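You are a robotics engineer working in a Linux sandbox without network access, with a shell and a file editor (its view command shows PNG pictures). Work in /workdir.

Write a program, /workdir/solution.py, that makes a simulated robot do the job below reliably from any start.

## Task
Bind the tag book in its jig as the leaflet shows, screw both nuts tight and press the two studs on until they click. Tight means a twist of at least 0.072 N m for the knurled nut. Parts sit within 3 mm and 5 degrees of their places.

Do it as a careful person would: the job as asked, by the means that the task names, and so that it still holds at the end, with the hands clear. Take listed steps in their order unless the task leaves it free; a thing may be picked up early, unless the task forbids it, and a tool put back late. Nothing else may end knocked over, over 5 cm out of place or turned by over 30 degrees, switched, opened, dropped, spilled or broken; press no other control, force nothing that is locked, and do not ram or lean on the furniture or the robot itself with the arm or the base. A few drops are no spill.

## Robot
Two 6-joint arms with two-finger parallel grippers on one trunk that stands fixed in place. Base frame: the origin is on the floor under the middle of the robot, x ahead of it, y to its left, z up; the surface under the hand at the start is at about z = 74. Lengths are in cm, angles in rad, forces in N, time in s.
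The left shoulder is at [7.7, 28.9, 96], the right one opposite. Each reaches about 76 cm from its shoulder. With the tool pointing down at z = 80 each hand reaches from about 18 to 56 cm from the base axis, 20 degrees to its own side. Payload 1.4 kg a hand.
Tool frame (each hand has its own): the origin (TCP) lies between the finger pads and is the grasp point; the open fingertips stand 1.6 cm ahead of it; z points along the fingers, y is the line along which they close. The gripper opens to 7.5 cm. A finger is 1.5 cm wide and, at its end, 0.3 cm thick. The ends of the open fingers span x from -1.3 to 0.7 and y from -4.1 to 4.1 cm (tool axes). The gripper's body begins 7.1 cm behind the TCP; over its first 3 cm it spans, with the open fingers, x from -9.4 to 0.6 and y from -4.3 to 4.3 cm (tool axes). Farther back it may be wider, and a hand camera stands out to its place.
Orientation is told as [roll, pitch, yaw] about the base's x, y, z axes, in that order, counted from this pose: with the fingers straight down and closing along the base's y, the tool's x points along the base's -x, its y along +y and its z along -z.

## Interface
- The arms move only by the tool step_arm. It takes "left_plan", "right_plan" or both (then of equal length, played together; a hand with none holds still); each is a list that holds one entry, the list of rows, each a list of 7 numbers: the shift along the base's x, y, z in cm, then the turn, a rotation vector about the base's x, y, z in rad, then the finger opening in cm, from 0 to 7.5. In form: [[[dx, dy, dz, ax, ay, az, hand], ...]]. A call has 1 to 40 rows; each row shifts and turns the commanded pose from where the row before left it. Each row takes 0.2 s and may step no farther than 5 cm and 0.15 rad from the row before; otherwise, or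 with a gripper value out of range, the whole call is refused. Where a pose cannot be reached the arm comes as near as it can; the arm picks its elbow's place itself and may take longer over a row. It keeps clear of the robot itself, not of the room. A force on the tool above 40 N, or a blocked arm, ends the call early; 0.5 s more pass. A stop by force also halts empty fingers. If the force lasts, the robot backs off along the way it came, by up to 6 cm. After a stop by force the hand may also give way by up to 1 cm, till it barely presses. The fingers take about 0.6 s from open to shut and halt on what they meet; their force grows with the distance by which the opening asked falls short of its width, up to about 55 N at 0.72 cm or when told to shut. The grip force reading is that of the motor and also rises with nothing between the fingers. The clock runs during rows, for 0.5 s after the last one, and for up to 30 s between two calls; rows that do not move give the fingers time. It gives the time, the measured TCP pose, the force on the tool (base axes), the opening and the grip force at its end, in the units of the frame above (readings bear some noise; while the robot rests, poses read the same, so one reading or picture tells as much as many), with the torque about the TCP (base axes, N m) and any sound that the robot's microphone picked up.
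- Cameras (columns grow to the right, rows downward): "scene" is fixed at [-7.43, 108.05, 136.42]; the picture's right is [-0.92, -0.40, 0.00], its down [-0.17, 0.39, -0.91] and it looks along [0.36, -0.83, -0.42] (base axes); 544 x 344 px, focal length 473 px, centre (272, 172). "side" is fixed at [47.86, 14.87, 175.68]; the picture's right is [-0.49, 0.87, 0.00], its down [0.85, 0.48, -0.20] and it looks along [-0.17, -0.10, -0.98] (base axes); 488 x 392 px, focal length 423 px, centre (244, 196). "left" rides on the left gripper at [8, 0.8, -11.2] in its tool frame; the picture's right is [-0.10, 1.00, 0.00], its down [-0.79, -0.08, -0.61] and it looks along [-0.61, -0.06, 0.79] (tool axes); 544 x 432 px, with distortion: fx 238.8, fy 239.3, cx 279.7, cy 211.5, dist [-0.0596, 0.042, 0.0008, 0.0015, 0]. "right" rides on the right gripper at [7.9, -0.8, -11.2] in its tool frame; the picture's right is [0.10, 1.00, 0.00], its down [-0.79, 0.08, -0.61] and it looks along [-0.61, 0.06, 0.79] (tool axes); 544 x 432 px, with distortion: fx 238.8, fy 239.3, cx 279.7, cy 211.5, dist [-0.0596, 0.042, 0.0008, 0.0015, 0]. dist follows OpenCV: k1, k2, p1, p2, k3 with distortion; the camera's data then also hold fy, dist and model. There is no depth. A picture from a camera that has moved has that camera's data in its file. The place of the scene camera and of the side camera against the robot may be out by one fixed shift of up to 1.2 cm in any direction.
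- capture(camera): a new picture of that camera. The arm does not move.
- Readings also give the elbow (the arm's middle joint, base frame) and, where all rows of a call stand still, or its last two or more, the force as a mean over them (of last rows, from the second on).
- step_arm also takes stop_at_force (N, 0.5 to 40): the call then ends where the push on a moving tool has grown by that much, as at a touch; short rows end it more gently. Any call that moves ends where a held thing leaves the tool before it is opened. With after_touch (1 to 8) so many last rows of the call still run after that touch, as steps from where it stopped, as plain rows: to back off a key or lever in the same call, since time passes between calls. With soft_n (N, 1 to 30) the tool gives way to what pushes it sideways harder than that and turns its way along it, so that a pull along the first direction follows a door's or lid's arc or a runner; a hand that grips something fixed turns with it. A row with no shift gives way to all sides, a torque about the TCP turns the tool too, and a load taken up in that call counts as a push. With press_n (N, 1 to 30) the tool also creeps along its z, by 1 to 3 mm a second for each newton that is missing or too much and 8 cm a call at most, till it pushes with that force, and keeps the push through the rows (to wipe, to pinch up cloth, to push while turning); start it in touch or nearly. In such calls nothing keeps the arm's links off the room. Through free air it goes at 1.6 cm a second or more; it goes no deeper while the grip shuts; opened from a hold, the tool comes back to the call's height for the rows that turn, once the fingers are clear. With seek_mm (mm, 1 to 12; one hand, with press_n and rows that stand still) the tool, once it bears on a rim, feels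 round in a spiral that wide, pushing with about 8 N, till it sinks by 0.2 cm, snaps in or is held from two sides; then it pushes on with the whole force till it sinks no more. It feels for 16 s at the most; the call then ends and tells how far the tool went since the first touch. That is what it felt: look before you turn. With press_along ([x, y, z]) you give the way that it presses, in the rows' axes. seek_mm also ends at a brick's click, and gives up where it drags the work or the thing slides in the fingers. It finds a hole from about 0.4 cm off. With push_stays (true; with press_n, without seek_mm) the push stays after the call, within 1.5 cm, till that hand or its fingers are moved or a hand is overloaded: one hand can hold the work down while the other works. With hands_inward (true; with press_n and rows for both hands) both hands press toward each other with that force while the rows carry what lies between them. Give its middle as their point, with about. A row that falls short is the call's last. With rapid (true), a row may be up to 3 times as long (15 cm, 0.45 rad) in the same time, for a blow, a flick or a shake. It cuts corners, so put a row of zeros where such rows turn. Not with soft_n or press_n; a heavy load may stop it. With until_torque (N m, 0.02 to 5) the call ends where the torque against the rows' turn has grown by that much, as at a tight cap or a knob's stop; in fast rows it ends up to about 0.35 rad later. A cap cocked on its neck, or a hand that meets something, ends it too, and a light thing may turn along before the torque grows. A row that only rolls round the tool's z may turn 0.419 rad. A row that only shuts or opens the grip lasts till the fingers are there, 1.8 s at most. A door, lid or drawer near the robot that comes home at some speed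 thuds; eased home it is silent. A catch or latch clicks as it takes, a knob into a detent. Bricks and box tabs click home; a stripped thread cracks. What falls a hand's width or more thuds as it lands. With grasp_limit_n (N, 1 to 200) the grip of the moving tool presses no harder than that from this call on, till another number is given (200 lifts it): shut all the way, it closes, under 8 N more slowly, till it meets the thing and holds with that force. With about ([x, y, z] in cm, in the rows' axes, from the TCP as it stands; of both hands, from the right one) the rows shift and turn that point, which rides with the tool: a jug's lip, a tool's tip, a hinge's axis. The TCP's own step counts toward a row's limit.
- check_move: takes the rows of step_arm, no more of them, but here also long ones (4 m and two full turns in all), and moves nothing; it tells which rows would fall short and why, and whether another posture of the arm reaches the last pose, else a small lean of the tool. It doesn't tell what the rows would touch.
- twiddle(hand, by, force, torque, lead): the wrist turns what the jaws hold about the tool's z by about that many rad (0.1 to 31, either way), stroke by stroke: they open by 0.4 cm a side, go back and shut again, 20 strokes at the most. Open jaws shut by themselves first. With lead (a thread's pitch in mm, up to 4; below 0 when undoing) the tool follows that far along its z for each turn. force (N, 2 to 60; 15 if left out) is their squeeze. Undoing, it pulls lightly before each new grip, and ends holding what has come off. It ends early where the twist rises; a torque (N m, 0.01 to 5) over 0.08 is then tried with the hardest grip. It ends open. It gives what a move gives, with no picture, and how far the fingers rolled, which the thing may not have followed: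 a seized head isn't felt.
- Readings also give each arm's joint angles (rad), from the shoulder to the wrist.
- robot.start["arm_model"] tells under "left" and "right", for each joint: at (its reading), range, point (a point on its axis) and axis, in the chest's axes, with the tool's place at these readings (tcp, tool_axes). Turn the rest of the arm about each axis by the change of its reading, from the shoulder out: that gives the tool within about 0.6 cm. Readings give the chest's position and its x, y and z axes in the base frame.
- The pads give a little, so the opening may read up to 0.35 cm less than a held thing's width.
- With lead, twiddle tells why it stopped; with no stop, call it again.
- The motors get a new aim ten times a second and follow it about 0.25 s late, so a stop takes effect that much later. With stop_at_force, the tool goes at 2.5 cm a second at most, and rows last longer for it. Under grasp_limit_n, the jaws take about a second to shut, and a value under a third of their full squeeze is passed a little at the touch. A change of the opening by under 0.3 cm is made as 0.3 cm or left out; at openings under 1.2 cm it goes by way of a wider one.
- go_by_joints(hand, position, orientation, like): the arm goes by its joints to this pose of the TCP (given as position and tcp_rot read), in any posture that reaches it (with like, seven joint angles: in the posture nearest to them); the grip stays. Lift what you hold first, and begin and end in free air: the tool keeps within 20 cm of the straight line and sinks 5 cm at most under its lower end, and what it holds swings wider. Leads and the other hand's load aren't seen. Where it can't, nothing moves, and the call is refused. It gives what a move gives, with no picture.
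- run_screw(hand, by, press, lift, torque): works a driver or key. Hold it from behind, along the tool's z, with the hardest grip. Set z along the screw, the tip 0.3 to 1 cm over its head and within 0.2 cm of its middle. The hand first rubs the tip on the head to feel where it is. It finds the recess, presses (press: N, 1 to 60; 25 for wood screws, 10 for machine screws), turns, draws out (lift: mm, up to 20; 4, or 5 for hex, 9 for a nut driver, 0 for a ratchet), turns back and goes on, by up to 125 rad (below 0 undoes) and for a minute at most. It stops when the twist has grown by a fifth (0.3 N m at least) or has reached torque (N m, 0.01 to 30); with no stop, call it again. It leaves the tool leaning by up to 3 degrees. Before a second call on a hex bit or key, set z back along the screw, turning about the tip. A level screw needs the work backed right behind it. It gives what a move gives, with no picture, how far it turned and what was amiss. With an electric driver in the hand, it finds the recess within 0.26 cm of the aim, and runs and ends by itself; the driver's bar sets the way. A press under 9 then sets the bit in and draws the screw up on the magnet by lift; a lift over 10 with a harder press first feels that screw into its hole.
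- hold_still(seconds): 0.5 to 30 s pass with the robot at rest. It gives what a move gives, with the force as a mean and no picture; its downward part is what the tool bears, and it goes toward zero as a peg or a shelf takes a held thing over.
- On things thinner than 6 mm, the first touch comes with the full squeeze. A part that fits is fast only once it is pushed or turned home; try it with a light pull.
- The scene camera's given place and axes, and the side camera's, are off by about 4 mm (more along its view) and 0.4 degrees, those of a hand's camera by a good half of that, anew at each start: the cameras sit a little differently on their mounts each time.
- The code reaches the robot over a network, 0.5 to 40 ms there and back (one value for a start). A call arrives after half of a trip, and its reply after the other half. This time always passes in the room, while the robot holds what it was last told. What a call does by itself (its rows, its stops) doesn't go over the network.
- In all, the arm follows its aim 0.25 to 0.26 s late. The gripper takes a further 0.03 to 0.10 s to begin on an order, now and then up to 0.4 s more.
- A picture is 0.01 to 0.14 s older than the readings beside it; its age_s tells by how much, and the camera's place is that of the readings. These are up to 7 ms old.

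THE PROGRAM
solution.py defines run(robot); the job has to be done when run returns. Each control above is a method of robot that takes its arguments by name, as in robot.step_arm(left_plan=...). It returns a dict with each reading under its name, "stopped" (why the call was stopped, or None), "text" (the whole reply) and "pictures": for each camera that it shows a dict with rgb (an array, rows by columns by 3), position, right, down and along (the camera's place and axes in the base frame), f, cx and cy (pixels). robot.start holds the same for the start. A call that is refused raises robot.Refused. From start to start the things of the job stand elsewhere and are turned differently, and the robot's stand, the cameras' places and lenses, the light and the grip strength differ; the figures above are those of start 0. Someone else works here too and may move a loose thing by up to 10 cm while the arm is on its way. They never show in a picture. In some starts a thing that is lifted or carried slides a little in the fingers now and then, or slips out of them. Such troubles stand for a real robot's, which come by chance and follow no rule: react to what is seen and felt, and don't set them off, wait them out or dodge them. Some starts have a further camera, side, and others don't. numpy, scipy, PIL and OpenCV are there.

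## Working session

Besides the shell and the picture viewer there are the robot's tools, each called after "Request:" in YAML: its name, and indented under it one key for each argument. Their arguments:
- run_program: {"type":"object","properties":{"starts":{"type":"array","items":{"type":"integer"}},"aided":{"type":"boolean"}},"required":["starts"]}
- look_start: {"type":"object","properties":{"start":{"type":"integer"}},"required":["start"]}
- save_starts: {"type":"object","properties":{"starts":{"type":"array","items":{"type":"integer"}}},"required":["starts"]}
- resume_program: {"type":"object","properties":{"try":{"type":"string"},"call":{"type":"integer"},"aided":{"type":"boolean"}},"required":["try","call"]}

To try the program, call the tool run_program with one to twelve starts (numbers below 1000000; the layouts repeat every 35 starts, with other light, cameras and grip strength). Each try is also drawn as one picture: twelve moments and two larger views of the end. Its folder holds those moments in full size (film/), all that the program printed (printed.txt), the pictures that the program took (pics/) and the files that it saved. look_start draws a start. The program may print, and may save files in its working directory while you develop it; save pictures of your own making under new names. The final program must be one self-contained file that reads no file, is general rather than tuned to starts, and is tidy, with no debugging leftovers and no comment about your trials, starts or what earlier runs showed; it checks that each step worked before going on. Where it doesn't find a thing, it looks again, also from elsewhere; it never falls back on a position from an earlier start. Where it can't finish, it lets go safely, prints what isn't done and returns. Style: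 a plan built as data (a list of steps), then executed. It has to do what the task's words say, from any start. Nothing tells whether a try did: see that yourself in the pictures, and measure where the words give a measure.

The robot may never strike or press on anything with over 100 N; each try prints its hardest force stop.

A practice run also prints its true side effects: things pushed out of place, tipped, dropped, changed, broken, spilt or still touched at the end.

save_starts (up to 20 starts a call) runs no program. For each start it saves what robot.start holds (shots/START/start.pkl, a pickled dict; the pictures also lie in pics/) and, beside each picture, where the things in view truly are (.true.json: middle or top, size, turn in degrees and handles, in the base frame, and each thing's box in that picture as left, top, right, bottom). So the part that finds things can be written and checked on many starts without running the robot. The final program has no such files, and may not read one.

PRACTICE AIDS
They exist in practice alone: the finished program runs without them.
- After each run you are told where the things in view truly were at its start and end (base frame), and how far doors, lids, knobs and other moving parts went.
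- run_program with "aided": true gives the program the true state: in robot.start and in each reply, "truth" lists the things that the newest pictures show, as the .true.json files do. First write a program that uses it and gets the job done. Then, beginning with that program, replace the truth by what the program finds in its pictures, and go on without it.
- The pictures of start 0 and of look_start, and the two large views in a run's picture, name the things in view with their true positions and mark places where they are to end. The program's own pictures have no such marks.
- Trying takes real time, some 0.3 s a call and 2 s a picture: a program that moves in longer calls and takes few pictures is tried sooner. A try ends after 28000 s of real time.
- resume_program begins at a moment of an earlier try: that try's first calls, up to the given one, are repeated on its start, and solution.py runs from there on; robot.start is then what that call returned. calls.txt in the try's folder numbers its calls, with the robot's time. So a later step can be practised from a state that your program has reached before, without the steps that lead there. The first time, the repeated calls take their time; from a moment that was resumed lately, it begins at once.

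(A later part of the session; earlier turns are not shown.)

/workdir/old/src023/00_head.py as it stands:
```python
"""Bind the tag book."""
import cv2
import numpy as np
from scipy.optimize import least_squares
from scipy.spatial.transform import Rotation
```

```bash
cd /workdir; ls; wc -l src/*.py; cat src/60_job.py
```

```text
__pycache__
build.sh
exp
old
pics
runs
shots
solution.py
src
start0
tools
v
    8 src/00_head.py
   72 src/10_geometry.py
  172 src/20_shapes.py
   64 src/25_kinds.py
  216 src/30_picture.py
  236 src/40_arm.py
   38 src/45_grasps.py
  264 src/50_hand.py
  405 src/60_job.py
 1475 total


# ---------------------------------------------------------------- the job

CLOSED = BACK + 4 * BAR + 3 * SHEET     # the height of the front cover's underside
STEADY = [0.5, 0.5, 0.5, 0.02, 0.02, 0.02]      # how far the book may be from where it was last seen
SEATED = 0.45                           # a part that looks higher than this is held up
NUT_SQUEEZE = 33                        # N; the pads slip round the nut once it is well tight


def table_spots(kind):
    """Poses for a part on the free table before the jig."""
    return [upright([-12, -6.5, TABLE - PLATE], turn) @ frame(-kind.middle)
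            for turn in np.radians([0] if kind.round else [0, -12, 12, -25, 25])]


def search_offsets():
    """Where to try a fit, counted from where the pictures put it."""
    rings = [(radius * np.cos(angle), radius * np.sin(angle), 0)
             for radius, count in ((0.11, 4), (0.2, 6)) for angle in np.pi / 2 + 2 * np.pi * np.arange(count) / count]
    return [np.array(offset, float) for offset in [(0, 0, 0)] * 3 + rings]


class OutOfReach(Interrupted):
    """No posture of the arms serves."""


class Sighting:
    """A part that was seen lying at a pose, counted from where the jig first stood."""

    def __init__(self, kind, pose, backed):
        self.kind, self.pose, self.backed = kind, pose, backed

    def covers(self, other):
        middle = carry(inverse(self.pose) @ other.pose, other.kind.middle)[:2]
        return cv2.pointPolygonTest(self.kind.outline.astype(np.float32), middle.tolist(), True) > -0.6

    def overlaps(self, other):
        return self.covers(other) or other.covers(self)


class Job:
    """The left hand builds the book. The right one passes it the parts that it cannot reach, by way of the table."""

    def __init__(self, robot):
        self.worker, self.helper = Hand(robot, "left"), Hand(robot, "right")
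        self.loose = []                 # sightings of the parts that lie about
        self.bound = []                 # (kind, pose in the jig's frame) of the parts in the book
        self.surveys, self.troubled = 0, False

    def use(self, hand):
        (self.helper if hand is self.worker else self.worker).park()
        return hand

    def book(self, hand):
        """The shapes of the book so far, with their poses."""
        return [(kind.shape, hand.jig @ pose) for kind, pose in self.bound]

    def fixtures(self, hand):
        return [(JIG, hand.jig)] + self.book(hand)

    def easiest(self, planner, *arguments):
        """What a planner gives with the least strain on the arms' reach that will do."""
        for strain in (0, 0.16, 0.25, 0.33):
            self.worker.strain = self.helper.strain = strain
            plan = planner(*arguments)
            if plan:
                return plan
        raise OutOfReach("no posture of the arms reaches there")

    def get_ready(self):
        for hand in (self.helper, self.worker):
            if hand.home is None:
                self.use(hand).find_jig()
                self.survey(hand, [(-12, 26), (-2, 26)])

    # ---- finding parts

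    def survey(self, hand, viewpoints, kinds=PARTS):
        """Note the loose parts seen from viewpoints that are counted from the jig, toward the hand's own side."""
        x, y = carry(hand.home, BINDING_JIG.middle)[:2]
        for ahead, aside in viewpoints:
            self.use(hand).stand_at([x + ahead, y + aside * hand.outward, 96], 0, -10)
            picture, area = hand.look(), (x - 24, x + 12, hand.pose[1, 3] - 28, hand.pose[1, 3] + 28)
            for kind in kinds:
                for fit in picture.search(kind, area, TRAY + 0.4 * (kind.height == SHEET), self.fixtures(hand)):
                    self.remember(hand, kind, fit.pose, fit.backed)

    def remember(self, hand, kind, pose, backed=2.0):
        """Note a part, unless the book or a part that was seen better explains the sight."""
        x, y, _ = carry(inverse(hand.jig) @ pose, kind.middle)
        new = Sighting(kind, inverse(hand.home) @ pose, backed)
        rivals = [seen for seen in self.loose if seen.overlaps(new)]
        if not (abs(x) < 4 and -13 < y < 2.5) and all(backed > rival.backed for rival in rivals):
            self.loose = [seen for seen in self.loose if seen not in rivals] + [new]

    def whereabouts(self, kind):
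        """Take the best sighting of a kind from the notes; looks round again if there is none."""
        for _ in range(3):
            sightings = [seen for seen in self.loose if seen.kind is kind]
            if sightings:
                best = max(sightings, key=lambda seen: seen.backed)
                self.loose.remove(best)
                return best.pose
            self.surveys += 1
            shift = 3 * (self.surveys % 3 - 1)
            self.survey(self.worker, [(shift - 12, 0), (shift - 2, 0), (shift - 2, 22), (shift - 12, 28)], [kind])
            self.survey(self.helper, [(shift - 12, 26), (shift - 2, 20)], [kind])
        raise Interrupted(f"no {kind.name} is to be seen")

    # ---- fetching parts

    def plan_fetch(self, kind, place, usable):
        """The hand, the part's pose and the grasp to take it with, and where to lay it down if it must be;
        None if it is out of reach."""
        near, grasps = carry(place, kind.middle)[1] > -15, usable()
        for grasp in grasps if near else ():
            pose = self.worker.workable(kind, self.worker.home @ place, grasp)
            if pose is not None:
                return self.worker, pose, grasp, None
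        spots = [spot for spot in table_spots(kind)
                 if any(self.worker.workable(kind, self.worker.home @ spot, grasp) is not None for grasp in grasps)]
        for hand in (self.worker, self.helper) if near else (self.helper, self.worker):
            for grasp in carrying_grasps(kind):
                pose = hand.workable(kind, hand.home @ place, grasp)
                for spot in spots if pose is not None else ():
                    laid = hand.workable(kind, hand.home @ spot, grasp)
                    if laid is not None:
                        return hand, pose, grasp, laid
        return None

    def fetch(self, kind, usable):
        """Get a part of this kind into the worker's fingers, in one of the grasps that usable lists."""
        for _ in range(8):
            try:
                hand, pose, grasp, spot = self.easiest(self.plan_fetch, kind, self.whereabouts(kind), usable)
            except OutOfReach:
                continue
            found = self.use(hand).approach(kind, pose, grasp, self.fixtures(hand))
            if found is None:
                continue
            if np.linalg.norm(difference(found, pose) * [1, 1, 1, 8, 8, 8]) > 2.5:
                self.remember(hand, kind, found)
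                continue
            hand.pick(kind, found, grasp, self.fixtures(hand))
            if spot is None:
                return
            hand.put(spot)
            self.remember(hand, kind, spot)
        raise Interrupted(f"the {kind.name} could not be picked up")

    # ---- work at the book

    def line_up(self, base, pose, others):
        """Look at the part in the fingers and at a shape under it. Gives that shape's pose."""
        hand = self.worker
        picture = hand.look()
        hand.check_load(picture)
        fit = picture.fit(base, pose, STEADY, 8, others + [(hand.load.shape, hand.pose @ hand.held)])
        if fit.backed < POSSIBLE:
            raise Interrupted("the book is not where it was")
        return fit.pose

    def set_on(self, base, pose, others, place, rubs):
        """Fit the held part over what stands up from a shape; place is its pose there as it first touches.
        Gives the shape's pose as last seen."""
        hand = self.worker
        hand.travel(shifted(pose @ place @ inverse(hand.held), 0.5 * Z))
        for count, offset in enumerate(search_offsets()):
            for last in (False, False, True):
                pose = self.line_up(base, pose, others)
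                goal = pose @ frame(offset) @ place @ inverse(hand.held)
                miss = difference(shifted(goal, 0.5 * Z), hand.pose)
                if last or np.linalg.norm(miss * [1, 1, 0.7, 0, 0, 4]) < 0.45:
                    break
                hand.slide(shifted(goal, 0.5 * Z))
            if hand.peck(goal, 0.25, rubs, count * rubs):
                return pose
            if hand.load.round:
                hand.correct_height(hand.pose[2, 3] - goal[2, 3])
            hand.hoist(goal[2, 3] + 0.6)
        raise Interrupted(f"the {hand.load.name} does not go on")

    def inspect(self, kind, seat, grasp, highest):
        """Look for a part at its seat in the book, or held up above it. Gives how far above, or None."""
        hand = self.use(self.worker)
        view = hand.jig @ seat @ grasp
        view = shifted(view, (TRAVEL - view[2, 3]) * Z)
        if np.linalg.norm(difference(view, hand.pose)[:3]) > 1.5:
            hand.travel(view, grip=min(OPEN, kind.width + 1.9))
        picture = hand.look()
        jig = picture.fit(JIG, hand.jig, STEADY, 8, self.book(hand) + [(kind.shape, hand.jig @ seat)])
        if jig.backed < 0.6:
            hand.find_jig()
            raise Interrupted("the jig is not where it was")
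        hand.jig, best = jig.pose, Fit(seat)
        spread = [0.1, 0.1, 0.4, 0.002, 0.002, 0.002] if kind.round else [0.1, 0.1, 0.4, 0.06, 0.03, 0.03]
        for height in np.arange(seat[2, 3], highest + 0.1, 0.3):
            fit = picture.fit(kind.shape, hand.jig @ shifted(seat, (height - seat[2, 3]) * Z), spread, 2, tries=2)
            if fit.backed > best.backed + 0.03 and picture.resembles(kind, fit.pose):
                best = fit
        astray = (inverse(hand.jig @ seat) @ best.pose)[:3, 3]
        note("confirm", name=kind.name, astray=twist_of(inverse(hand.jig @ seat) @ best.pose), backed=(jig.backed, best.backed))
        return astray[2] if best.backed > 0.85 * kind.sure and np.hypot(*astray[:2]) < 0.35 else None

    def confirm(self, kind, seat, grasp):
        """Count a part to the book if it is seen at its seat."""
        height = self.inspect(kind, seat, grasp, seat[2, 3] + 0.6)
        if height is None or height > SEATED:
            raise Interrupted(f"the {kind.name} does not sit where it should")
        self.bound.append((kind, seat))

    def regrasp(self, kind, pose, grasp):
        """Take hold of a part that is on its post or pin already."""
        hand = self.worker
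        hand.travel(shifted(pose @ grasp, 2 * Z), grip=min(OPEN, kind.width + 1.4))
        hand.take_hold(kind, pose, grasp, (), stands=False)
        hand.engaged = True

    # ---- pages and bars

    def threading_grasps(self, kind, seat):
        hand = self.worker
        return [grasp for grasp in fitting_grasps(kind)
                if hand.can_work(hand.jig @ seat @ grasp, hand.jig @ frame((POST_TOP + 0.6) * Z) @ grasp)]

    def thread(self, kind):
        """Thread a page or bar onto the posts and lay it on the stack."""
        hand, seat = self.worker, frame((BACK + sum(other.height for other, _ in self.bound)) * Z)
        usable = partial(self.threading_grasps, kind, seat)
        grasp = self.easiest(usable)[0]
        height = self.inspect(kind, seat, grasp, POST_TOP) if self.troubled else None
        if height is None:
            self.fetch(kind, usable)
        elif height > SEATED:
            self.regrasp(kind, hand.jig @ shifted(seat, height * Z), grasp)
        if hand.load:
            grasp = inverse(hand.held)
            self.lower(seat)
        self.confirm(kind, seat, grasp)

    def lower(self, seat):
        """Work the held page or bar over the posts' ends and their shoulders, down to its seat."""
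        hand, shoulder = self.worker, frame((POST_TOP - THREAD) * Z)
        for _ in range(3):
            if not hand.engaged:
                hand.jig = self.set_on(JIG, hand.jig, self.book(hand), frame(POST_TOP * Z), 3)
            goal = hand.jig @ shoulder @ inverse(hand.held)
            hand.engaged = hand.pose[2, 3] < goal[2, 3] - 0.3 or hand.peck(goal, 0.25, 12)
            if hand.engaged:
                break
            hand.hoist(goal[2, 3] + THREAD + 0.6)
        else:
            raise Interrupted(f"the {hand.load.name} sticks on the posts")
        goal = shifted(hand.jig @ seat @ inverse(hand.held), 0.3 * Z)
        if goal[2, 3] < hand.pose[2, 3]:
            hand.slide(goal, speed=0.6, free=False)
        hand.let_go()

    # ---- nuts

    def trimmings(self):
        """The shapes on the front cover, with their poses."""
        return [(kind.shape, self.worker.jig @ pose) for kind, pose in self.bound if kind.round]

    def sweep(self, position, grasp):
        """The least and greatest yaw of a nut at this position between which a grasp can turn it, if wide enough."""
        hand = self.worker
        middle, ends = yaw_of(hand.facing(position)), []
        for way in (-1, 1):
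            turns = middle + way * np.radians(np.arange(0, 91, 10))
            ends += list(takewhile(lambda turn: hand.can_work(upright(position + Z / 2, turn) @ grasp), turns))[-1:]
        return ends if ends and np.ptp(ends) > 0.8 else None

    def screwing_grasps(self, position):
        sweeps = [(self.sweep(position, grasp), grasp) for grasp in fitting_grasps(KNURLED_NUT)]
        spans = [(min(np.ptp(ends), 2.0), grasp) for ends, grasp in sweeps if ends]
        return [grasp for _, grasp in sorted(spans, key=lambda span: -span[0])]

    def screw(self, x):
        """Set a nut on the post at x and screw it down tight."""
        hand, seat = self.worker, frame([x, 0, CLOSED + SHEET])
        position = (hand.jig @ seat)[:3, 3]
        grasps = self.easiest(self.screwing_grasps, position)
        seat = inverse(hand.jig) @ hand.facing(position)
        height = self.inspect(KNURLED_NUT, seat, grasps[0], POST_TOP) if self.troubled else None
        if height is None:
            self.fetch(KNURLED_NUT, lambda: grasps)
            least, greatest = self.easiest(self.sweep, position, inverse(hand.held))
            cover = hand.jig @ frame(CLOSED * Z)
            place = upright([x, 0, POST_TOP - CLOSED], (least + 3 * greatest) / 4 - yaw_of(cover))
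            position = carry(self.set_on(COVER, cover, self.trimmings(), place, 0), [x, 0, SHEET])
            hand.engaged = True
        else:
            self.regrasp(KNURLED_NUT, hand.jig @ shifted(seat, height * Z), grasps[0])
            position = (hand.pose @ hand.held)[:3, 3] - height * Z
        self.tighten(position)
        hand.let_go()
        self.confirm(KNURLED_NUT, seat, inverse(hand.held))

    def tighten(self, centre):
        """Turn the nut down stroke by stroke. Each begins with a short, firm turn that tells the nut's twist."""
        hand, grasp = self.worker, inverse(self.worker.held)
        least, greatest = self.easiest(self.sweep, centre, grasp)
        nut, twists, turned = hand.pose @ hand.held, [], 0.0
        yaw = yaw_of(nut)
        hand.turn(upright(centre + (nut[2, 3] - centre[2] - 0.1) * Z, yaw) @ grasp, centre, least - yaw, push=2,
                  grasp_limit_n=NUT_SQUEEZE)
        for stroke in range(60):
            hand.relax()
            hand.send([], grip=2.7, still=3)
            tool = hand.turn(upright(centre + 0.15 * Z, least) @ grasp, centre, greatest - least)
            hand.settle(tool, 0.1, 0.12, 3)
            hand.send([], grip=0, still=4, grasp_limit_n=FIRM)
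            hand.check_grip()
            tool = hand.turn(tool, centre, -0.14, push=1.5, still=2)
            twists.append(hand.reply["left_ft_torque"][2])
            note("probe", twist=twists[-1], turned=turned, lag=hand.aim - hand.joints, truth=peek(hand))
            if turned > 8.5 * 2 * np.pi or (len(twists) > 6 and min(twists[-3:]) > np.median(twists) + 0.09):
                return
            hand.turn(tool, centre, least + 0.14 - greatest, push=1.5, grasp_limit_n=NUT_SQUEEZE)
            turned += greatest - least

    # ---- studs

    def pressing_grasps(self, kind, seat):
        hand = self.worker
        poses = [hand.facing((hand.jig @ seat)[:3, 3] + height * Z) for height in (0, 2.5)]
        return [grasp for grasp in fitting_grasps(kind) if hand.can_work(*(pose @ grasp for pose in poses))]

    def press(self, kind, y):
        """Set a stud on the pin at y and press it till it clicks."""
        hand, seat = self.worker, frame([0, y, CLOSED + SHEET])
        grasps = self.easiest(self.pressing_grasps, kind, seat)
        seat = inverse(hand.jig) @ hand.facing((hand.jig @ seat)[:3, 3])
        height = self.inspect(kind, seat, grasps[0], CLOSED + PIN_TOP) if self.troubled else None
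        if height is None:
            self.fetch(kind, lambda: grasps)
            cover, yaw = hand.jig @ frame(CLOSED * Z), yaw_of(seat)
            cover = self.set_on(COVER, cover, self.trimmings(), upright([0, y, PIN_TOP], yaw), 0)
            goal, hand.engaged = cover @ upright([0, y, SHEET], yaw) @ inverse(hand.held), True
        else:
            self.regrasp(kind, hand.jig @ shifted(seat, height * Z), grasps[0])
            goal = shifted(hand.pose, -height * Z)
        for push in (4, 8, 12, 16, 20, 24, 28, 32):
            aim = hand.bearing(goal, push)
            hand.send([(hand.aim + aim) / 2, aim], still=3)
            if hand.reply.get("heard"):
                break
        note("press", push=push, heard=hand.reply.get("heard"))
        hand.let_go()
        self.confirm(kind, seat, inverse(hand.held))

    # ---- trouble

    def free_spots(self, hand):
        spots = [hand.workable(hand.load, hand.home @ spot, inverse(hand.held)) for spot in table_spots(hand.load)]
        return [spot for spot in spots if spot is not None]

    def recover(self):
        """Empty both hands safely: a part that is on its post stays there, any other is laid on the table."""
        for hand in (self.worker, self.helper):
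            hand.relax()
            hand.send([], still=3)
            if hand.load and hand.grips() and not hand.engaged:
                hand.rise()
                spot, kind = self.easiest(self.free_spots, hand)[0], hand.load
                hand.put(spot)
                self.remember(hand, kind, spot)
            else:
                if hand.load and not hand.engaged:
                    self.loose = [seen for seen in self.loose if seen.kind is not hand.load]
                hand.let_go()

    def attempt(self, text, action, arguments):
        """Do a step, clearing up and trying again after trouble. Tells whether it was done."""
        self.troubled = False
        for _ in range(5):
            try:
                if self.troubled:
                    self.recover()
                action(self, *arguments)
                return True
            except (Interrupted, self.worker.robot.Refused) as trouble:
                print(f"While trying to {text}: {trouble}")
                note("trouble", text=str(trouble))
                self.troubled = True
        return False


PLAN = [
    ("find the jig and the parts", Job.get_ready),
    ("thread the first spacer bar", Job.thread, SPACER_BAR),
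    ("thread the pink page", Job.thread, PINK_PAGE),
    ("thread the second spacer bar", Job.thread, SPACER_BAR),
    ("thread the cream page", Job.thread, CREAM_PAGE),
    ("thread the third spacer bar", Job.thread, SPACER_BAR),
    ("thread the gold page", Job.thread, GOLD_PAGE),
    ("thread the fourth spacer bar", Job.thread, SPACER_BAR),
    ("thread the front cover", Job.thread, FRONT_COVER),
    ("screw the far nut tight", Job.screw, POST_X),
    ("screw the near nut tight", Job.screw, -POST_X),
    ("press on the rose stud", Job.press, ROSE_STUD, MIDDLE_PIN),
    ("press on the jewel stud", Job.press, JEWEL_STUD, TIP_PIN),
]
```

```bash
cd /workdir; cat src/50_hand.py
```

```text
# ---------------------------------------------------------------- hands

TRAVEL = PLATE + 10                     # the tool's least height on its way from place to place
FIRM = 200                              # no limit on the squeeze
SURE, POSSIBLE = 0.7, 0.45              # shares of an outline that a picture must back
LOOSELY = [2, 2, 2, 0.08, 0.08, 0.08]   # how far the jig may be from where a first look puts it
PLACE_ERROR = 0.5                       # of the tool's place as it is read
JOINT_ERRORS = [0.012, 0.025, 0.03, 0.04, 0.04, 0.05]


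class Hand(Arm):
    """An arm with its camera, whose true place on the hand comes from where it sees the fingers."""

    def __init__(self, robot, side):
        super().__init__(robot, side)
        data = robot.start["pictures"][side]
        axes = Rotation.from_matrix(np.transpose([data["right"], data["down"], data["along"]])).as_matrix()
        drawn = inverse(frame(data["position"], axes)) @ self.pose
        self.mount = inverse(Picture(data).fit(Fingers(self.opening), drawn, [0.25] * 3 + [0.004] * 3, 12).pose)
        self.outward = 1 if side == "left" else -1
        self.home = self.jig = None                         # the jig's pose as first and as last seen by this hand
        self.table_tint = None
        self.strain = 0.0                                   # how far plans may eat into the joints' spare room
        self.load = self.held = None                        # the kind in the fingers and its pose in the tool's frame
        self.engaged = False                                # whether that part is on its post or pin

    def look(self):
        picture = Picture(self.robot.capture(camera=self.side)["pictures"][self.side], self.pose @ self.mount)
        picture.blank_gripper(self.mount, self.opening)
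        picture.table_tint = self.table_tint
        return picture

    # ---- getting about

    def rise(self, height=TRAVEL):
        if self.pose[2, 3] < height - 1:
            self.slide(shifted(self.pose, (height - self.pose[2, 3]) * Z), speed=2.5)

    def travel(self, pose, **options):
        """Go up, across and down to a pose."""
        if np.linalg.norm(difference(pose, self.pose) * [1, 1, 0.2, 5, 5, 5]) < 1 and not options:
            return self.slide(pose)
        self.rise()
        self.swing(shifted(pose, max(0, TRAVEL - pose[2, 3]) * Z), **options)
        if pose[2, 3] < TRAVEL:
            self.slide(pose)

    def stand_at(self, position, yaw, tilt):
        """Go to a viewpoint, or to the nearest one in reach."""
        pose = frame(position, attitude(np.radians(yaw), np.radians(tilt)))
        ring = self.points[0] + 35 * unit((pose[:3, 3] - self.points[0]) * [1, 1, 0])
        choices = [shifted(pose, share * (ring - pose[:3, 3]) * [1, 1, 0]) for share in np.arange(0, 0.8, 0.05)]
        self.travel(max(choices, key=lambda choice: min(self.room(choice), 0)), grip=OPEN)

    def park(self):
        position = [28, 42, 95] if self.side == "left" else [30, -32, 95]
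        if np.linalg.norm(self.pose[:3, 3] - position) > 4:
            self.travel(frame(position, DOWN))

    def can_work(self, *poses):
        """Whether the tool reaches these poses from above, with camera and body clear of trays, book and leaflet."""
        x, y, z = np.vstack([carry(inverse(self.jig) @ pose, HULL) for pose in poses]).T
        over_book = (np.abs(x) < 4.5) & (y > -13) & (y < 2.5)
        clear = (z > np.where(over_book, POST_TOP + 1, 0.7)) & (x < 12 + 0.3 * z)
        return clear.all() and self.room(*poses) > -self.strain

    def facing(self, position):
        """The upright pose at a position that is turned the way the arm reaches there."""
        return upright(position, np.arctan2(*(position - self.points[0])[1::-1]))

    def workable(self, kind, pose, grasp):
        """The pose, or one in which the part looks the same, that the grasp can be used at; else None."""
        if kind.round:
            twins = [self.facing(pose[:3, 3]) @ upright((0, 0, 0), turn) for turn in np.radians([0, -25, 25, -50, 50])]
        else:
            twins = [pose @ upright((0, 0, 0), turn) for turn in ((0, np.pi) if kind is SPACER_BAR else (0,))]
        return next((twin for twin in twins if self.can_work(twin @ grasp, shifted(twin @ grasp, 1.5 * Z))), None)

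    # ---- finding the jig

    def spot_jig(self):
        """Look for the jig from one place after the other. Yields each fit with its picture."""
        for x, y in ((40, 2), (48, 8), (34, -6), (44, 14), (42, -4)):
            self.stand_at([x, y * self.outward, 101], 0, -12)
            picture = self.look()
            if self.home is None:
                self.table_tint = picture.table_tint = picture.common_tint((28, 64, -48, 48))
            for fit in picture.search(BINDING_JIG, (25, 75, -35, 35), PLATE)[:1]:
                yield picture.fit(JIG, fit.pose, LOOSELY, 5, tries=24), picture

    def find_jig(self):
        """Find the jig; the first time, also the errors of the joint readings from how it looks from three sides."""
        for fit, picture in self.spot_jig():
            self.jig = upright(fit.pose[:3, 3], yaw_of(fit.pose))
            if self.home is not None:
                return
            if self.calibrate([(self.links, inverse(picture.camera) @ fit.pose, fit.information)]):
                self.home = self.jig
                return
            self.offsets, self.shift = np.zeros(6), np.zeros(3)
        raise Interrupted(f"the {self.side} camera does not find the jig")

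    def calibrate(self, views):
        misfit = self.adjust(views)
        for yaw, tilt, offset in ((0, -20, [-1, 2, 13]), (-45, -25, [-2, 3, 12]), (-85, -30, [-2, 5, 12])):
            self.stand_at(carry(self.jig, BINDING_JIG.middle) + offset * np.array([1, self.outward, 1]),
                          yaw * self.outward, tilt)
            picture = self.look()
            fit = picture.fit(JIG, self.jig, LOOSELY, 24, tries=24)
            if fit.backed > SURE:
                views.append((self.links, inverse(picture.camera) @ fit.pose, fit.information))
                misfit = self.adjust(views)
        return len(views) > 2 and misfit < 2.2

    def adjust(self, views):
        """Find the joints' offsets and the level jig's pose that best explain the views. Gives the misfit."""
        floor = np.diag([0.05, 0.05, 0.05, 0.003, 0.003, 0.003]) ** 2
        whiten = [np.linalg.cholesky(np.linalg.inv(np.linalg.inv(information + np.eye(6)) + floor)).T
                  for _, _, information in views]

        def misfit(values):
            offsets, self.shift, jig = values[:6], values[6:9], upright([*values[9:11], PLATE], values[11])
            errors = [offsets / JOINT_ERRORS, self.shift / 1.5]
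            for weights, (links, pose, _) in zip(whiten, views):
                tool = self.forward(links + offsets)
                errors.append(weights @ twist_of(inverse(tool @ self.mount @ pose) @ jig))
                errors.append((difference(tool, self.forward(links))[:3] + self.shift) / PLACE_ERROR)
            return np.concatenate(errors)

        best = least_squares(misfit, np.r_[self.offsets, self.shift, self.jig[:2, 3], yaw_of(self.jig)],
                             loss="soft_l1", f_scale=2)
        self.offsets, self.shift, self.jig = best.x[:6], best.x[6:9], upright([*best.x[9:11], PLATE], best.x[11])
        return np.sqrt(np.mean(best.fun ** 2))

    # ---- taking and leaving parts

    def approach(self, kind, pose, grasp, others):
        """Hover over a part and look at it closely. Gives its pose, or that of one like it near by, or None."""
        self.travel(shifted(pose @ grasp, 3 * Z), grip=min(OPEN, kind.width + 1.9))
        picture = self.look()
        fit = picture.fit_loose(kind, pose, 16, others)
        if fit.backed < max(kind.sure, SURE):
            x, y = carry(pose, kind.middle)[:2]
            fit = max([fit] + picture.search(kind, (x - 16, x + 16, y - 16, y + 16), pose[2, 3], others),
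                      key=lambda fit: fit.backed)
        if fit.backed < 0.9 * kind.sure:
            return None
        if kind.round:
            return upright(fit.pose[:3, 3], yaw_of(pose))
        return fit.pose if lean_of(fit.pose) > 0.08 else upright(fit.pose[:3, 3], yaw_of(fit.pose))

    def touch_down(self, expected):
        """Lower the open fingers till their tips meet what a part stands on. Gives its height."""
        for depth in (0.5, 1.0, 1.5):
            self.hoist(self.pose[2, 3] - fingertip(self.pose) + expected - depth)
            if fingertip(self.pose) > expected - depth + 0.3:
                break
        floor = fingertip(self.pose)
        self.relax()
        return floor

    def straddle(self, kind, pose, grasp, stands):
        """Bring the open fingers down round a part. Gives its pose, put right by the height of what it stands on."""
        above = shifted(pose @ grasp, 0.7 * Z)
        self.slide(above)
        self.settle(above, 0.15, 0.3, 4)
        self.take_aim(pose @ grasp, 0.07, 4)
        if not (kind.round and stands):
            self.hoist((pose @ grasp)[2, 3])
            return pose
        floor, sight = self.touch_down(pose[2, 3]), pose[:3, 3] - (above @ self.mount)[:3, 3]
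        pose = shifted(pose, sight * (floor - pose[2, 3]) / sight[2])
        self.settle(pose @ grasp, 0.1, 0.07, 5)
        return pose

    def take_hold(self, kind, pose, grasp, others, stands=True):
        spread = [0.3, 0.3, 0.02, 0.002, 0.002, 0.002] if kind.round else [0.3, 0.3, 0.3, 0.01, 0.01, 0.03]
        for _ in range(3):
            pose = self.straddle(kind, pose, grasp, stands)
            fit = self.look().fit(kind.shape, pose, spread, 8, others)
            if fit.backed < POSSIBLE:
                raise Interrupted(f"the {kind.name} is not between the fingers")
            pose, miss = fit.pose, difference(self.pose, fit.pose @ grasp)
            if np.linalg.norm(miss[:2]) < 0.28 and -0.25 < miss[2] < (0.32 if kind.height == SHEET else 0.2):
                break
        self.load, self.held = kind, inverse(self.pose) @ pose
        self.held[1, 3] = 0
        self.send([], grip=0, still=5, grasp_limit_n=FIRM)
        self.check_grip()

    def pick(self, kind, pose, grasp, others):
        self.take_hold(kind, pose, grasp, others)
        self.rise()
        self.check_load(self.look())

    def grips(self):
        return self.grip == 0 and abs(self.opening - self.load.width + 0.1) < 0.4

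    def check_grip(self):
        if not self.grips():
            raise Interrupted(f"the {self.load.name} is not held as it should be")

    def check_load(self, picture):
        """See where the part sits in the fingers now."""
        self.check_grip()
        kind, expected = self.load, self.pose @ self.held
        if kind.round:
            near, far = [0.15, 0.15, 0.02, 0.002, 0.002, 0.002], [0.5, 0.5, 0.3, 0.15, 0.15, 0.002]
        else:
            near, far = [0.15, 0.2, 0.2, 0.05, 0.02, 0.02], [0.2, 0.7, 0.7, 0.25, 0.03, 0.03]
        fit = picture.fit(kind.shape, expected, near, 4)
        if fit.backed < SURE:
            again = picture.fit(kind.shape, expected, far, 16, tries=24)
            fit = again if again.backed > 1.2 * fit.backed else fit
        if fit.backed < POSSIBLE:
            raise Interrupted(f"the {kind.name} has shifted in the fingers")
        self.held = inverse(self.pose) @ fit.pose

    def let_go(self):
        """Open the fingers where they are, and draw them up."""
        self.relax()
        self.send([], grip=min(OPEN, (self.load.width if self.load else self.opening) + 1.4), still=4)
        self.load, self.engaged = None, False
        self.rise()

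    def put(self, pose):
        """Lay the part down at a pose."""
        goal = pose @ inverse(self.held)
        goal = shifted(goal, max(0, pose[2, 3] - fingertip(goal)) * Z)
        self.travel(shifted(goal, Z))
        self.slide(shifted(goal, -0.2 * Z), speed=0.4, free=False)
        self.let_go()

    # ---- fitting a part over a post or pin

    def peck(self, goal, depth, rubs, first=0):
        """Lower the tool through a pose, rubbing if it is held up there. Tells whether it got this much deeper."""
        self.take_aim(goal)
        self.hoist(goal[2, 3] - depth - 0.25)
        self.rubbing = min(self.rubbing, 1.0)
        for count in range(rubs):
            if self.pose[2, 3] < goal[2, 3] - depth:
                break
            self.rub(shifted(goal, -depth * Z), np.pi / 4 + 1.18 * (first + count), 1.5 + 0.1 * count)
        return self.pose[2, 3] < goal[2, 3] - depth

    def correct_height(self, excess):
        """A round part has touched this much too soon: it sits that much lower along the camera's line of sight."""
        part = self.pose @ self.held
        sight = part[:3, 3] - (self.pose @ self.mount)[:3, 3]
        self.held = inverse(self.pose) @ shifted(part, -np.clip(excess + 0.05, -0.15, 0.15) * sight / sight[2])

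    def turn(self, pose, centre, angle, push=0.0, **options):
        """Turn the tool from a pose about the upright line through a centre, bearing down. Gives the new pose."""
        count = int(abs(angle) / 0.09) + 2
        poses = [frame(centre) @ upright((0, 0, 0), share * angle) @ frame(-centre) @ pose
                 for share in (1 - np.cos(np.linspace(0, np.pi, count + 1)[1:])) / 2]
        path = [self.angles]
        for passed in poses:
            path.append(self.reach(passed, path[-1]))
        self.follow(path[1:], free=False, push=push, **options)
        return poses[-1]
```

```bash
cd /workdir; cat src/00_head.py src/40_arm.py src/45_grasps.py
```

```text
"""Bind the tag book."""
from functools import partial
from itertools import takewhile

import cv2
import numpy as np
from scipy.optimize import least_squares
from scipy.spatial.transform import Rotation


# ---------------------------------------------------------------- arms

MOVING = [0, 1, 3, 4, 5, 6]                                 # the joints that exist, out of the seven readings
FRICTION = np.array([5, 25, 11, 10, 13, 8]) * 1e-3         # how far its aim must lead a joint to move it
BACKLASH = np.array([27, 5, 0, 0, 5, 10]) * 1e-4             # how far a link trails its motor
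SPARE = np.array([0.1, 0.1, 0.33, 0.09, 0.1, 0.07])         # kept free at the ends of each joint's range
STIFFNESS = np.array([100, 100, 100, 7, 7, 7])              # N m per rad of lead
FINEST = np.array([1, 1, 1, 1, 1.2, 3]) * 1e-3              # smaller turns are left out
WRIST, LIFT_AND_WRIST = [3, 4, 5], [1, 3, 4, 5]
OPEN = 7.5


class Interrupted(Exception):
    """A move ended early, or what was expected is not there."""


class Arm:
    """One arm, steered joint by joint so that friction and the errors of its readings can be allowed for."""

    def __init__(self, robot, side):
        self.robot, self.side = robot, side
        model = robot.start["arm_model"][side]
        chest = frame(robot.start["chest position"], np.array(robot.start["chest axes"]).T)
        self.zero, self.limits = np.array(model["at"])[MOVING], np.array(model["range"])[MOVING].T
        self.points = carry(chest, np.array(model["point"])[MOVING])
        self.axes = unit(np.array(model["axis"])[MOVING] @ chest[:3, :3].T)
        self.rest = chest @ frame(model["tcp"], Rotation.from_matrix(np.array(model["tool_axes"]).T).as_matrix())
        self.offsets = np.zeros(6)                          # true joint angles less their readings
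        self.shift = np.zeros(3)                            # what is then left of the error in the tool's place
        self.links = np.array(robot.start[side + "_joint angles"])[MOVING]      # the readings, less backlash
        self.lead = np.c_[np.zeros(6), FRICTION]            # per joint: middle and half width of its dead band
        self.doubt = np.array([np.diag([f, 0.25 * f]) ** 2 for f in FRICTION])
        self.read(robot.start)
        self.aim, self.grip = self.joints.copy(), OPEN
        self.rubbing = 0.8                                  # N

    def forward(self, angles, rates=False):
        link, axes, points = frame(self.shift), [], []
        for axis, point, angle in zip(self.axes, self.points, angles - self.zero):
            axes.append(link[:3, :3] @ axis)
            points.append(carry(link, point))
            turn = rotation(angle * axis)
            link = link @ frame(point - turn @ point, turn)
        pose = link @ self.rest
        return (pose, np.vstack([np.cross(axes, pose[:3, 3] - points).T, np.transpose(axes)])) if rates else pose

    def solve(self, pose, near=None):
        """The joint angles that come nearest to a pose. Out of reach, the tool's tilt gives way first."""
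        angles = np.array([self.zero[0], 0.8, 1.2, 1.0, 1.57, 0.0] if near is None else near)
        least, greatest = self.limits + self.offsets + np.outer([1, -1], SPARE / 2)
        weights = np.array([1, 1, 1, 7, 7, 7])
        for _ in range(50):
            reached, rates = self.forward(angles, True)
            error, rates = difference(pose, reached) * weights, rates * weights[:, None]
            rates = rates * np.where(rates.T @ error > 0, angles < greatest, angles > least)
            step = np.linalg.solve(rates.T @ rates + (0.05 + 12 * np.linalg.norm(error)) * np.eye(6), rates.T @ error)
            angles = np.clip(angles + step, least, greatest)
            if np.abs(step).max() < 1e-4:
                break
        return angles

    def room(self, *poses):
        """The least angle that any joint has to spare at these poses; under -0.17 the tool falls short of one."""
        least, angles = np.inf, None
        for pose in poses:
            angles = self.solve(pose, angles)
            read, miss = angles - self.offsets, np.linalg.norm(difference(pose, self.forward(angles)))
            spare = np.minimum(read - self.limits[0], self.limits[1] - read) - SPARE
            least = min(least, spare.min() if miss < 0.005 else -0.17 - miss)
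        return least

    def read(self, reply):
        """Take in a reply; its pose sharpens its coarse joint readings."""
        pose = frame(reply[self.side + "_position"] + self.shift,
                     Rotation.from_euler("xyz", reply[self.side + "_tcp_rot"]).as_matrix() @ DOWN)
        coarse = np.array(reply[self.side + "_joint angles"])[MOVING]
        reached, rates = self.forward(coarse, True)
        weights = np.array([0.1, 0.1, 0.1, 1, 1, 1])
        rates, error = rates * weights[:, None], difference(pose, reached) * weights
        self.joints = coarse + np.linalg.solve(rates.T @ rates + np.eye(6), rates.T @ error)
        self.links = np.clip(self.links, self.joints - BACKLASH, self.joints + BACKLASH)
        self.reply, self.opening = reply, reply[self.side + "_opening"]

    @property
    def angles(self):
        return self.links + self.offsets

    @property
    def pose(self):
        return self.forward(self.angles)

    def send(self, aims, grip=None, still=1, **options):
        """Command these motor angles one row after the other."""
        self.grip = self.grip if grip is None else grip
        poses, rows = [self.forward(aim) for aim in [self.aim, *aims]], []
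        for before, after in zip(poses, poses[1:]):
            step = difference(after, before)
            count = int(max(np.linalg.norm(step[:3]) / 4.9, np.linalg.norm(step[3:]) / 0.147)) + 1
            rows += [[*map(float, step / count), self.grip]] * count
        rows += [[0, 0, 0, 0, 0, 0, self.grip]] * still
        self.aim = aims[-1] if len(aims) else self.aim
        for first in range(0, len(rows), 40):
            self.read(self.robot.step_arm(**{self.side + "_plan": [rows[first:first + 40]]}, **options))
            if self.reply["stopped"]:
                self.aim = self.joints
                raise Interrupted(f"the {self.side} arm stopped: {self.reply['stopped']}")

    def follow(self, path, grip=None, still=1, free=True, push=0.0, **options):
        """Lead the joints through these true angles. A move in free air also teaches their friction."""
        began, way, aims = self.joints, np.zeros(6), []
        last = self.angles
        for angles in path:
            moves = np.abs(angles - last) > 4e-4
            way, last = np.where(moves, np.sign(angles - last), way), np.where(moves, angles, last)
            led = angles - self.offsets + self.lead[:, 0] + way * (self.lead[:, 1] + BACKLASH)
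            aims.append(np.where(way, led + (self.leads_for(-push * Z, angles) if push else 0), self.aim))
        self.send(aims, grip, still, **options)
        if free:
            self.learn(way, self.joints - began)

    def learn(self, way, moved):
        self.doubt[:, 0, 0] += (0.001 + 0.02 * min(np.linalg.norm(moved), 0.5)) ** 2
        for joint in np.flatnonzero(way * moved > 0.003):
            rates = np.array([1, way[joint]])
            surprise = self.aim[joint] - self.joints[joint] - rates @ self.lead[joint]
            gain = self.doubt[joint] @ rates / (rates @ self.doubt[joint] @ rates + 0.003 ** 2)
            self.lead[joint] += gain * surprise
            self.doubt[joint] -= np.outer(gain, rates @ self.doubt[joint])
        self.lead[:, 1] = np.clip(self.lead[:, 1], 0.4 * FRICTION, 1.8 * FRICTION)

    def reach(self, pose, near=None):
        angles = self.solve(pose, near)
        if np.linalg.norm(difference(pose, self.forward(angles))[:3]) > 2:
            raise Interrupted(f"the {self.side} arm cannot reach {pose[:3, 3].round()}")
        return angles

    def shares(self, pose, turn, speed):
        """Shares of the way for each row of a move that starts and ends gently."""
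        distance = np.linalg.norm(pose[:3, 3] - self.pose[:3, 3])
        count = int(1.5 * max(distance / speed, turn / 0.13)) + 2
        return (1 - np.cos(np.linspace(0, np.pi, count + 1)[1:])) / 2

    def slide(self, pose, speed=1.5, **options):
        """Move the tool along a straight line."""
        began, path = self.pose, [self.angles]
        for share in self.shares(pose, np.linalg.norm(difference(pose, began)[3:]), speed):
            path.append(self.reach(between(began, pose, share), path[-1]))
        self.follow(path[1:], **options)

    def swing(self, pose, speed=4.0, **options):
        """Move far by the joints, while the tool's height changes evenly."""
        first, last, path = self.angles, self.reach(pose), []
        low, high = self.pose[2, 3], pose[2, 3]
        for share in self.shares(pose, np.abs(last - first).max(), speed):
            angles = first + share * (last - first)
            passed = self.forward(angles)
            path.append(self.solve(shifted(passed, (low + share * (high - low) - passed[2, 3]) * Z), angles))
        self.follow(path, **options)

    def fine_steps(self, pose, joints, height=0.5):
        """The turns of these joints that best take the tool to a pose; its tilt gives way."""
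        weights = np.array([1, 1, height, 0.5, 0.5, 5])
        reached, rates = self.forward(self.angles, True)
        steps = np.zeros(6)
        steps[joints] = np.linalg.lstsq((rates * weights[:, None])[:, joints], difference(pose, reached) * weights,
                                        rcond=None)[0]
        return steps

    def creep(self, pose, joints, height=0.5, free=True):
        self.step_by(self.fine_steps(pose, joints, height), free)

    def step_by(self, steps, free=True):
        """One short step of the joints. Each is first loaded almost to where it starts to move."""
        steps = steps * (np.abs(steps) > FINEST)
        way, began = np.sign(steps), self.joints
        loaded = (self.aim - self.joints - self.lead[:, 0]) * way
        primed = self.aim + way * np.maximum(0, 0.8 * self.lead[:, 1] - loaded)
        self.send([(self.aim + primed) / 2, primed, primed + 0.4 * steps, primed + 0.8 * steps], still=2)
        if free:
            self.learn(way, self.joints - began)

    def settle(self, pose, within=0.05, height=0.1, tries=8):
        """Creep up on a pose with the joints that move most finely."""
        for _ in range(tries):
            error = difference(pose, self.pose)
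            level = abs(error[2]) < height
            if level and np.linalg.norm(error[[0, 1, 5]] * [1, 1, 4]) < within:
                return
            self.creep(pose, WRIST, 0) if level else self.creep(pose, LIFT_AND_WRIST)

    def leads_for(self, force, angles=None):
        """How far their aims must lead the joints for the tool to push with this force."""
        return self.forward(self.angles if angles is None else angles, True)[1][:3].T @ force / 100 / STIFFNESS

    def bearing(self, pose, push):
        """Aims that press straight down with this push and draw the wrist toward the line through the pose."""
        aim = self.joints + self.lead[:, 0] + self.leads_for(-push * Z) + self.fine_steps(pose, WRIST, 0)
        aim[1] += self.lead[1, 1]
        return aim

    def rub(self, pose, heading, push):
        """Bear down and rub once to and fro across the line through the pose; adapts the force to the swing."""
        middle, way = self.bearing(pose, push), np.array([np.cos(heading), np.sin(heading), 0])
        stroke = self.leads_for(self.rubbing * way) * [0, 0, 0, 1, 1, 1]
        stroke += self.lead[:, 1] * np.tanh(stroke / 0.007)
        self.send([middle + share * stroke for share in (0.5, 1, 1, 0, -0.5, -1, -1, 0)])
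        swing = difference(pose, self.pose)[:3] @ way
        self.rubbing = np.clip(self.rubbing + 1.2 * (0.15 - max(swing, 0)), 0.3, 2)

    def relax(self):
        """Take the load off all joints."""
        self.send([self.joints + self.lead[:, 0]], still=0)

    def landing(self, height):
        """Where the tool comes to this height if the lifting joint alone moves."""
        reached, rates = self.forward(self.angles, True)
        return self.forward(self.angles + np.eye(6)[1] * (height - reached[2, 3]) / rates[2, 1])

    def take_aim(self, pose, within=0.035, tries=10):
        """Turn the wrist till the lifting joint alone would land the tool on a pose. Gives the miss that is left."""
        for left in range(tries, -1, -1):
            miss = np.linalg.norm(difference(pose, self.landing(pose[2, 3]))[[0, 1, 5]] * [1, 1, 2])
            if miss < within * (2 - left / tries) or not left:
                return miss
            self.step_by(self.fine_steps(pose, LIFT_AND_WRIST, 1) * [0, 0, 0, 1, 1, 1])

    def hoist(self, height):
        """Raise or lower the tool by the lifting joint alone; the other joints rest on their friction."""
        reached, rates = self.forward(self.angles, True)
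        step = (height - reached[2, 3]) / rates[2, 1]
        rest = self.joints + self.lead[:, 0]
        loaded = rest + np.eye(6)[1] * np.sign(step) * self.lead[1, 1]
        shares = np.linspace(0, 1, 2 + int(abs(step) / 0.003))
        self.send([loaded + np.eye(6)[1] * share * step for share in shares], still=2)


# ---------------------------------------------------------------- grasps
# A grasp is the tool's pose in the frame of the part.

PAD = np.array([(x, 0, z) for x in np.arange(-2.5, 0.65, 0.1) for z in np.arange(-0.45, 1.6, 0.1)
                if x > -0.5 - 0.85 * (1.55 - z)])
HULL = np.array([(x, y, z) for x, z in ((9.8, -9.8), (11.3, -11.8)) for y in (-3, 0, 3)]           # the camera
                + [(x, y, -7.1) for x in (-9.4, -4.5, 0.6) for y in (-4.3, 0, 4.3)])                # the body


def pinch(kind, yaw, tilt, along=0.0):
    """The grasp that centres the pads on a part, this far along it. The angles are in degrees."""
    axes = attitude(np.radians(yaw), np.radians(tilt))
    pad = PAD @ axes.T
    lift = (-0.2 if kind.height == SHEET else 0.25) - pad[:, 2].min()
    middle = pad[pad[:, 2] + lift < kind.height].mean(0)
    return frame([-middle[0], along - middle[1], lift], axes)


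def fitting_grasps(kind):
    """The grasps in which a part can go into the book, the best first."""
    if kind.round:
        return [pinch(kind, 0, tilt) for tilt in range(-15, -50, -5)]
    return [pinch(kind, 90 * np.sign(tilt), tilt) for tilt in (-20, -25, -30, 20, 25, 30, -35, -40, 35, -45)]


def carrying_grasps(kind):
    """The grasps in which a part can be moved from one place on the table to another."""
    tilts = (-20, -25, -15, -30, -10, -35, -40, 0, 10, 20)
    if kind.round:
        return [pinch(kind, 0, tilt) for tilt in tilts]
    return [pinch(kind, yaw, tilt, kind.middle[1]) for tilt in tilts for yaw in (90, -90)]


def fingertip(pose):
    """The height of the fingers' lowest point."""
    return carry(pose, PAD)[:, 2].min()
```

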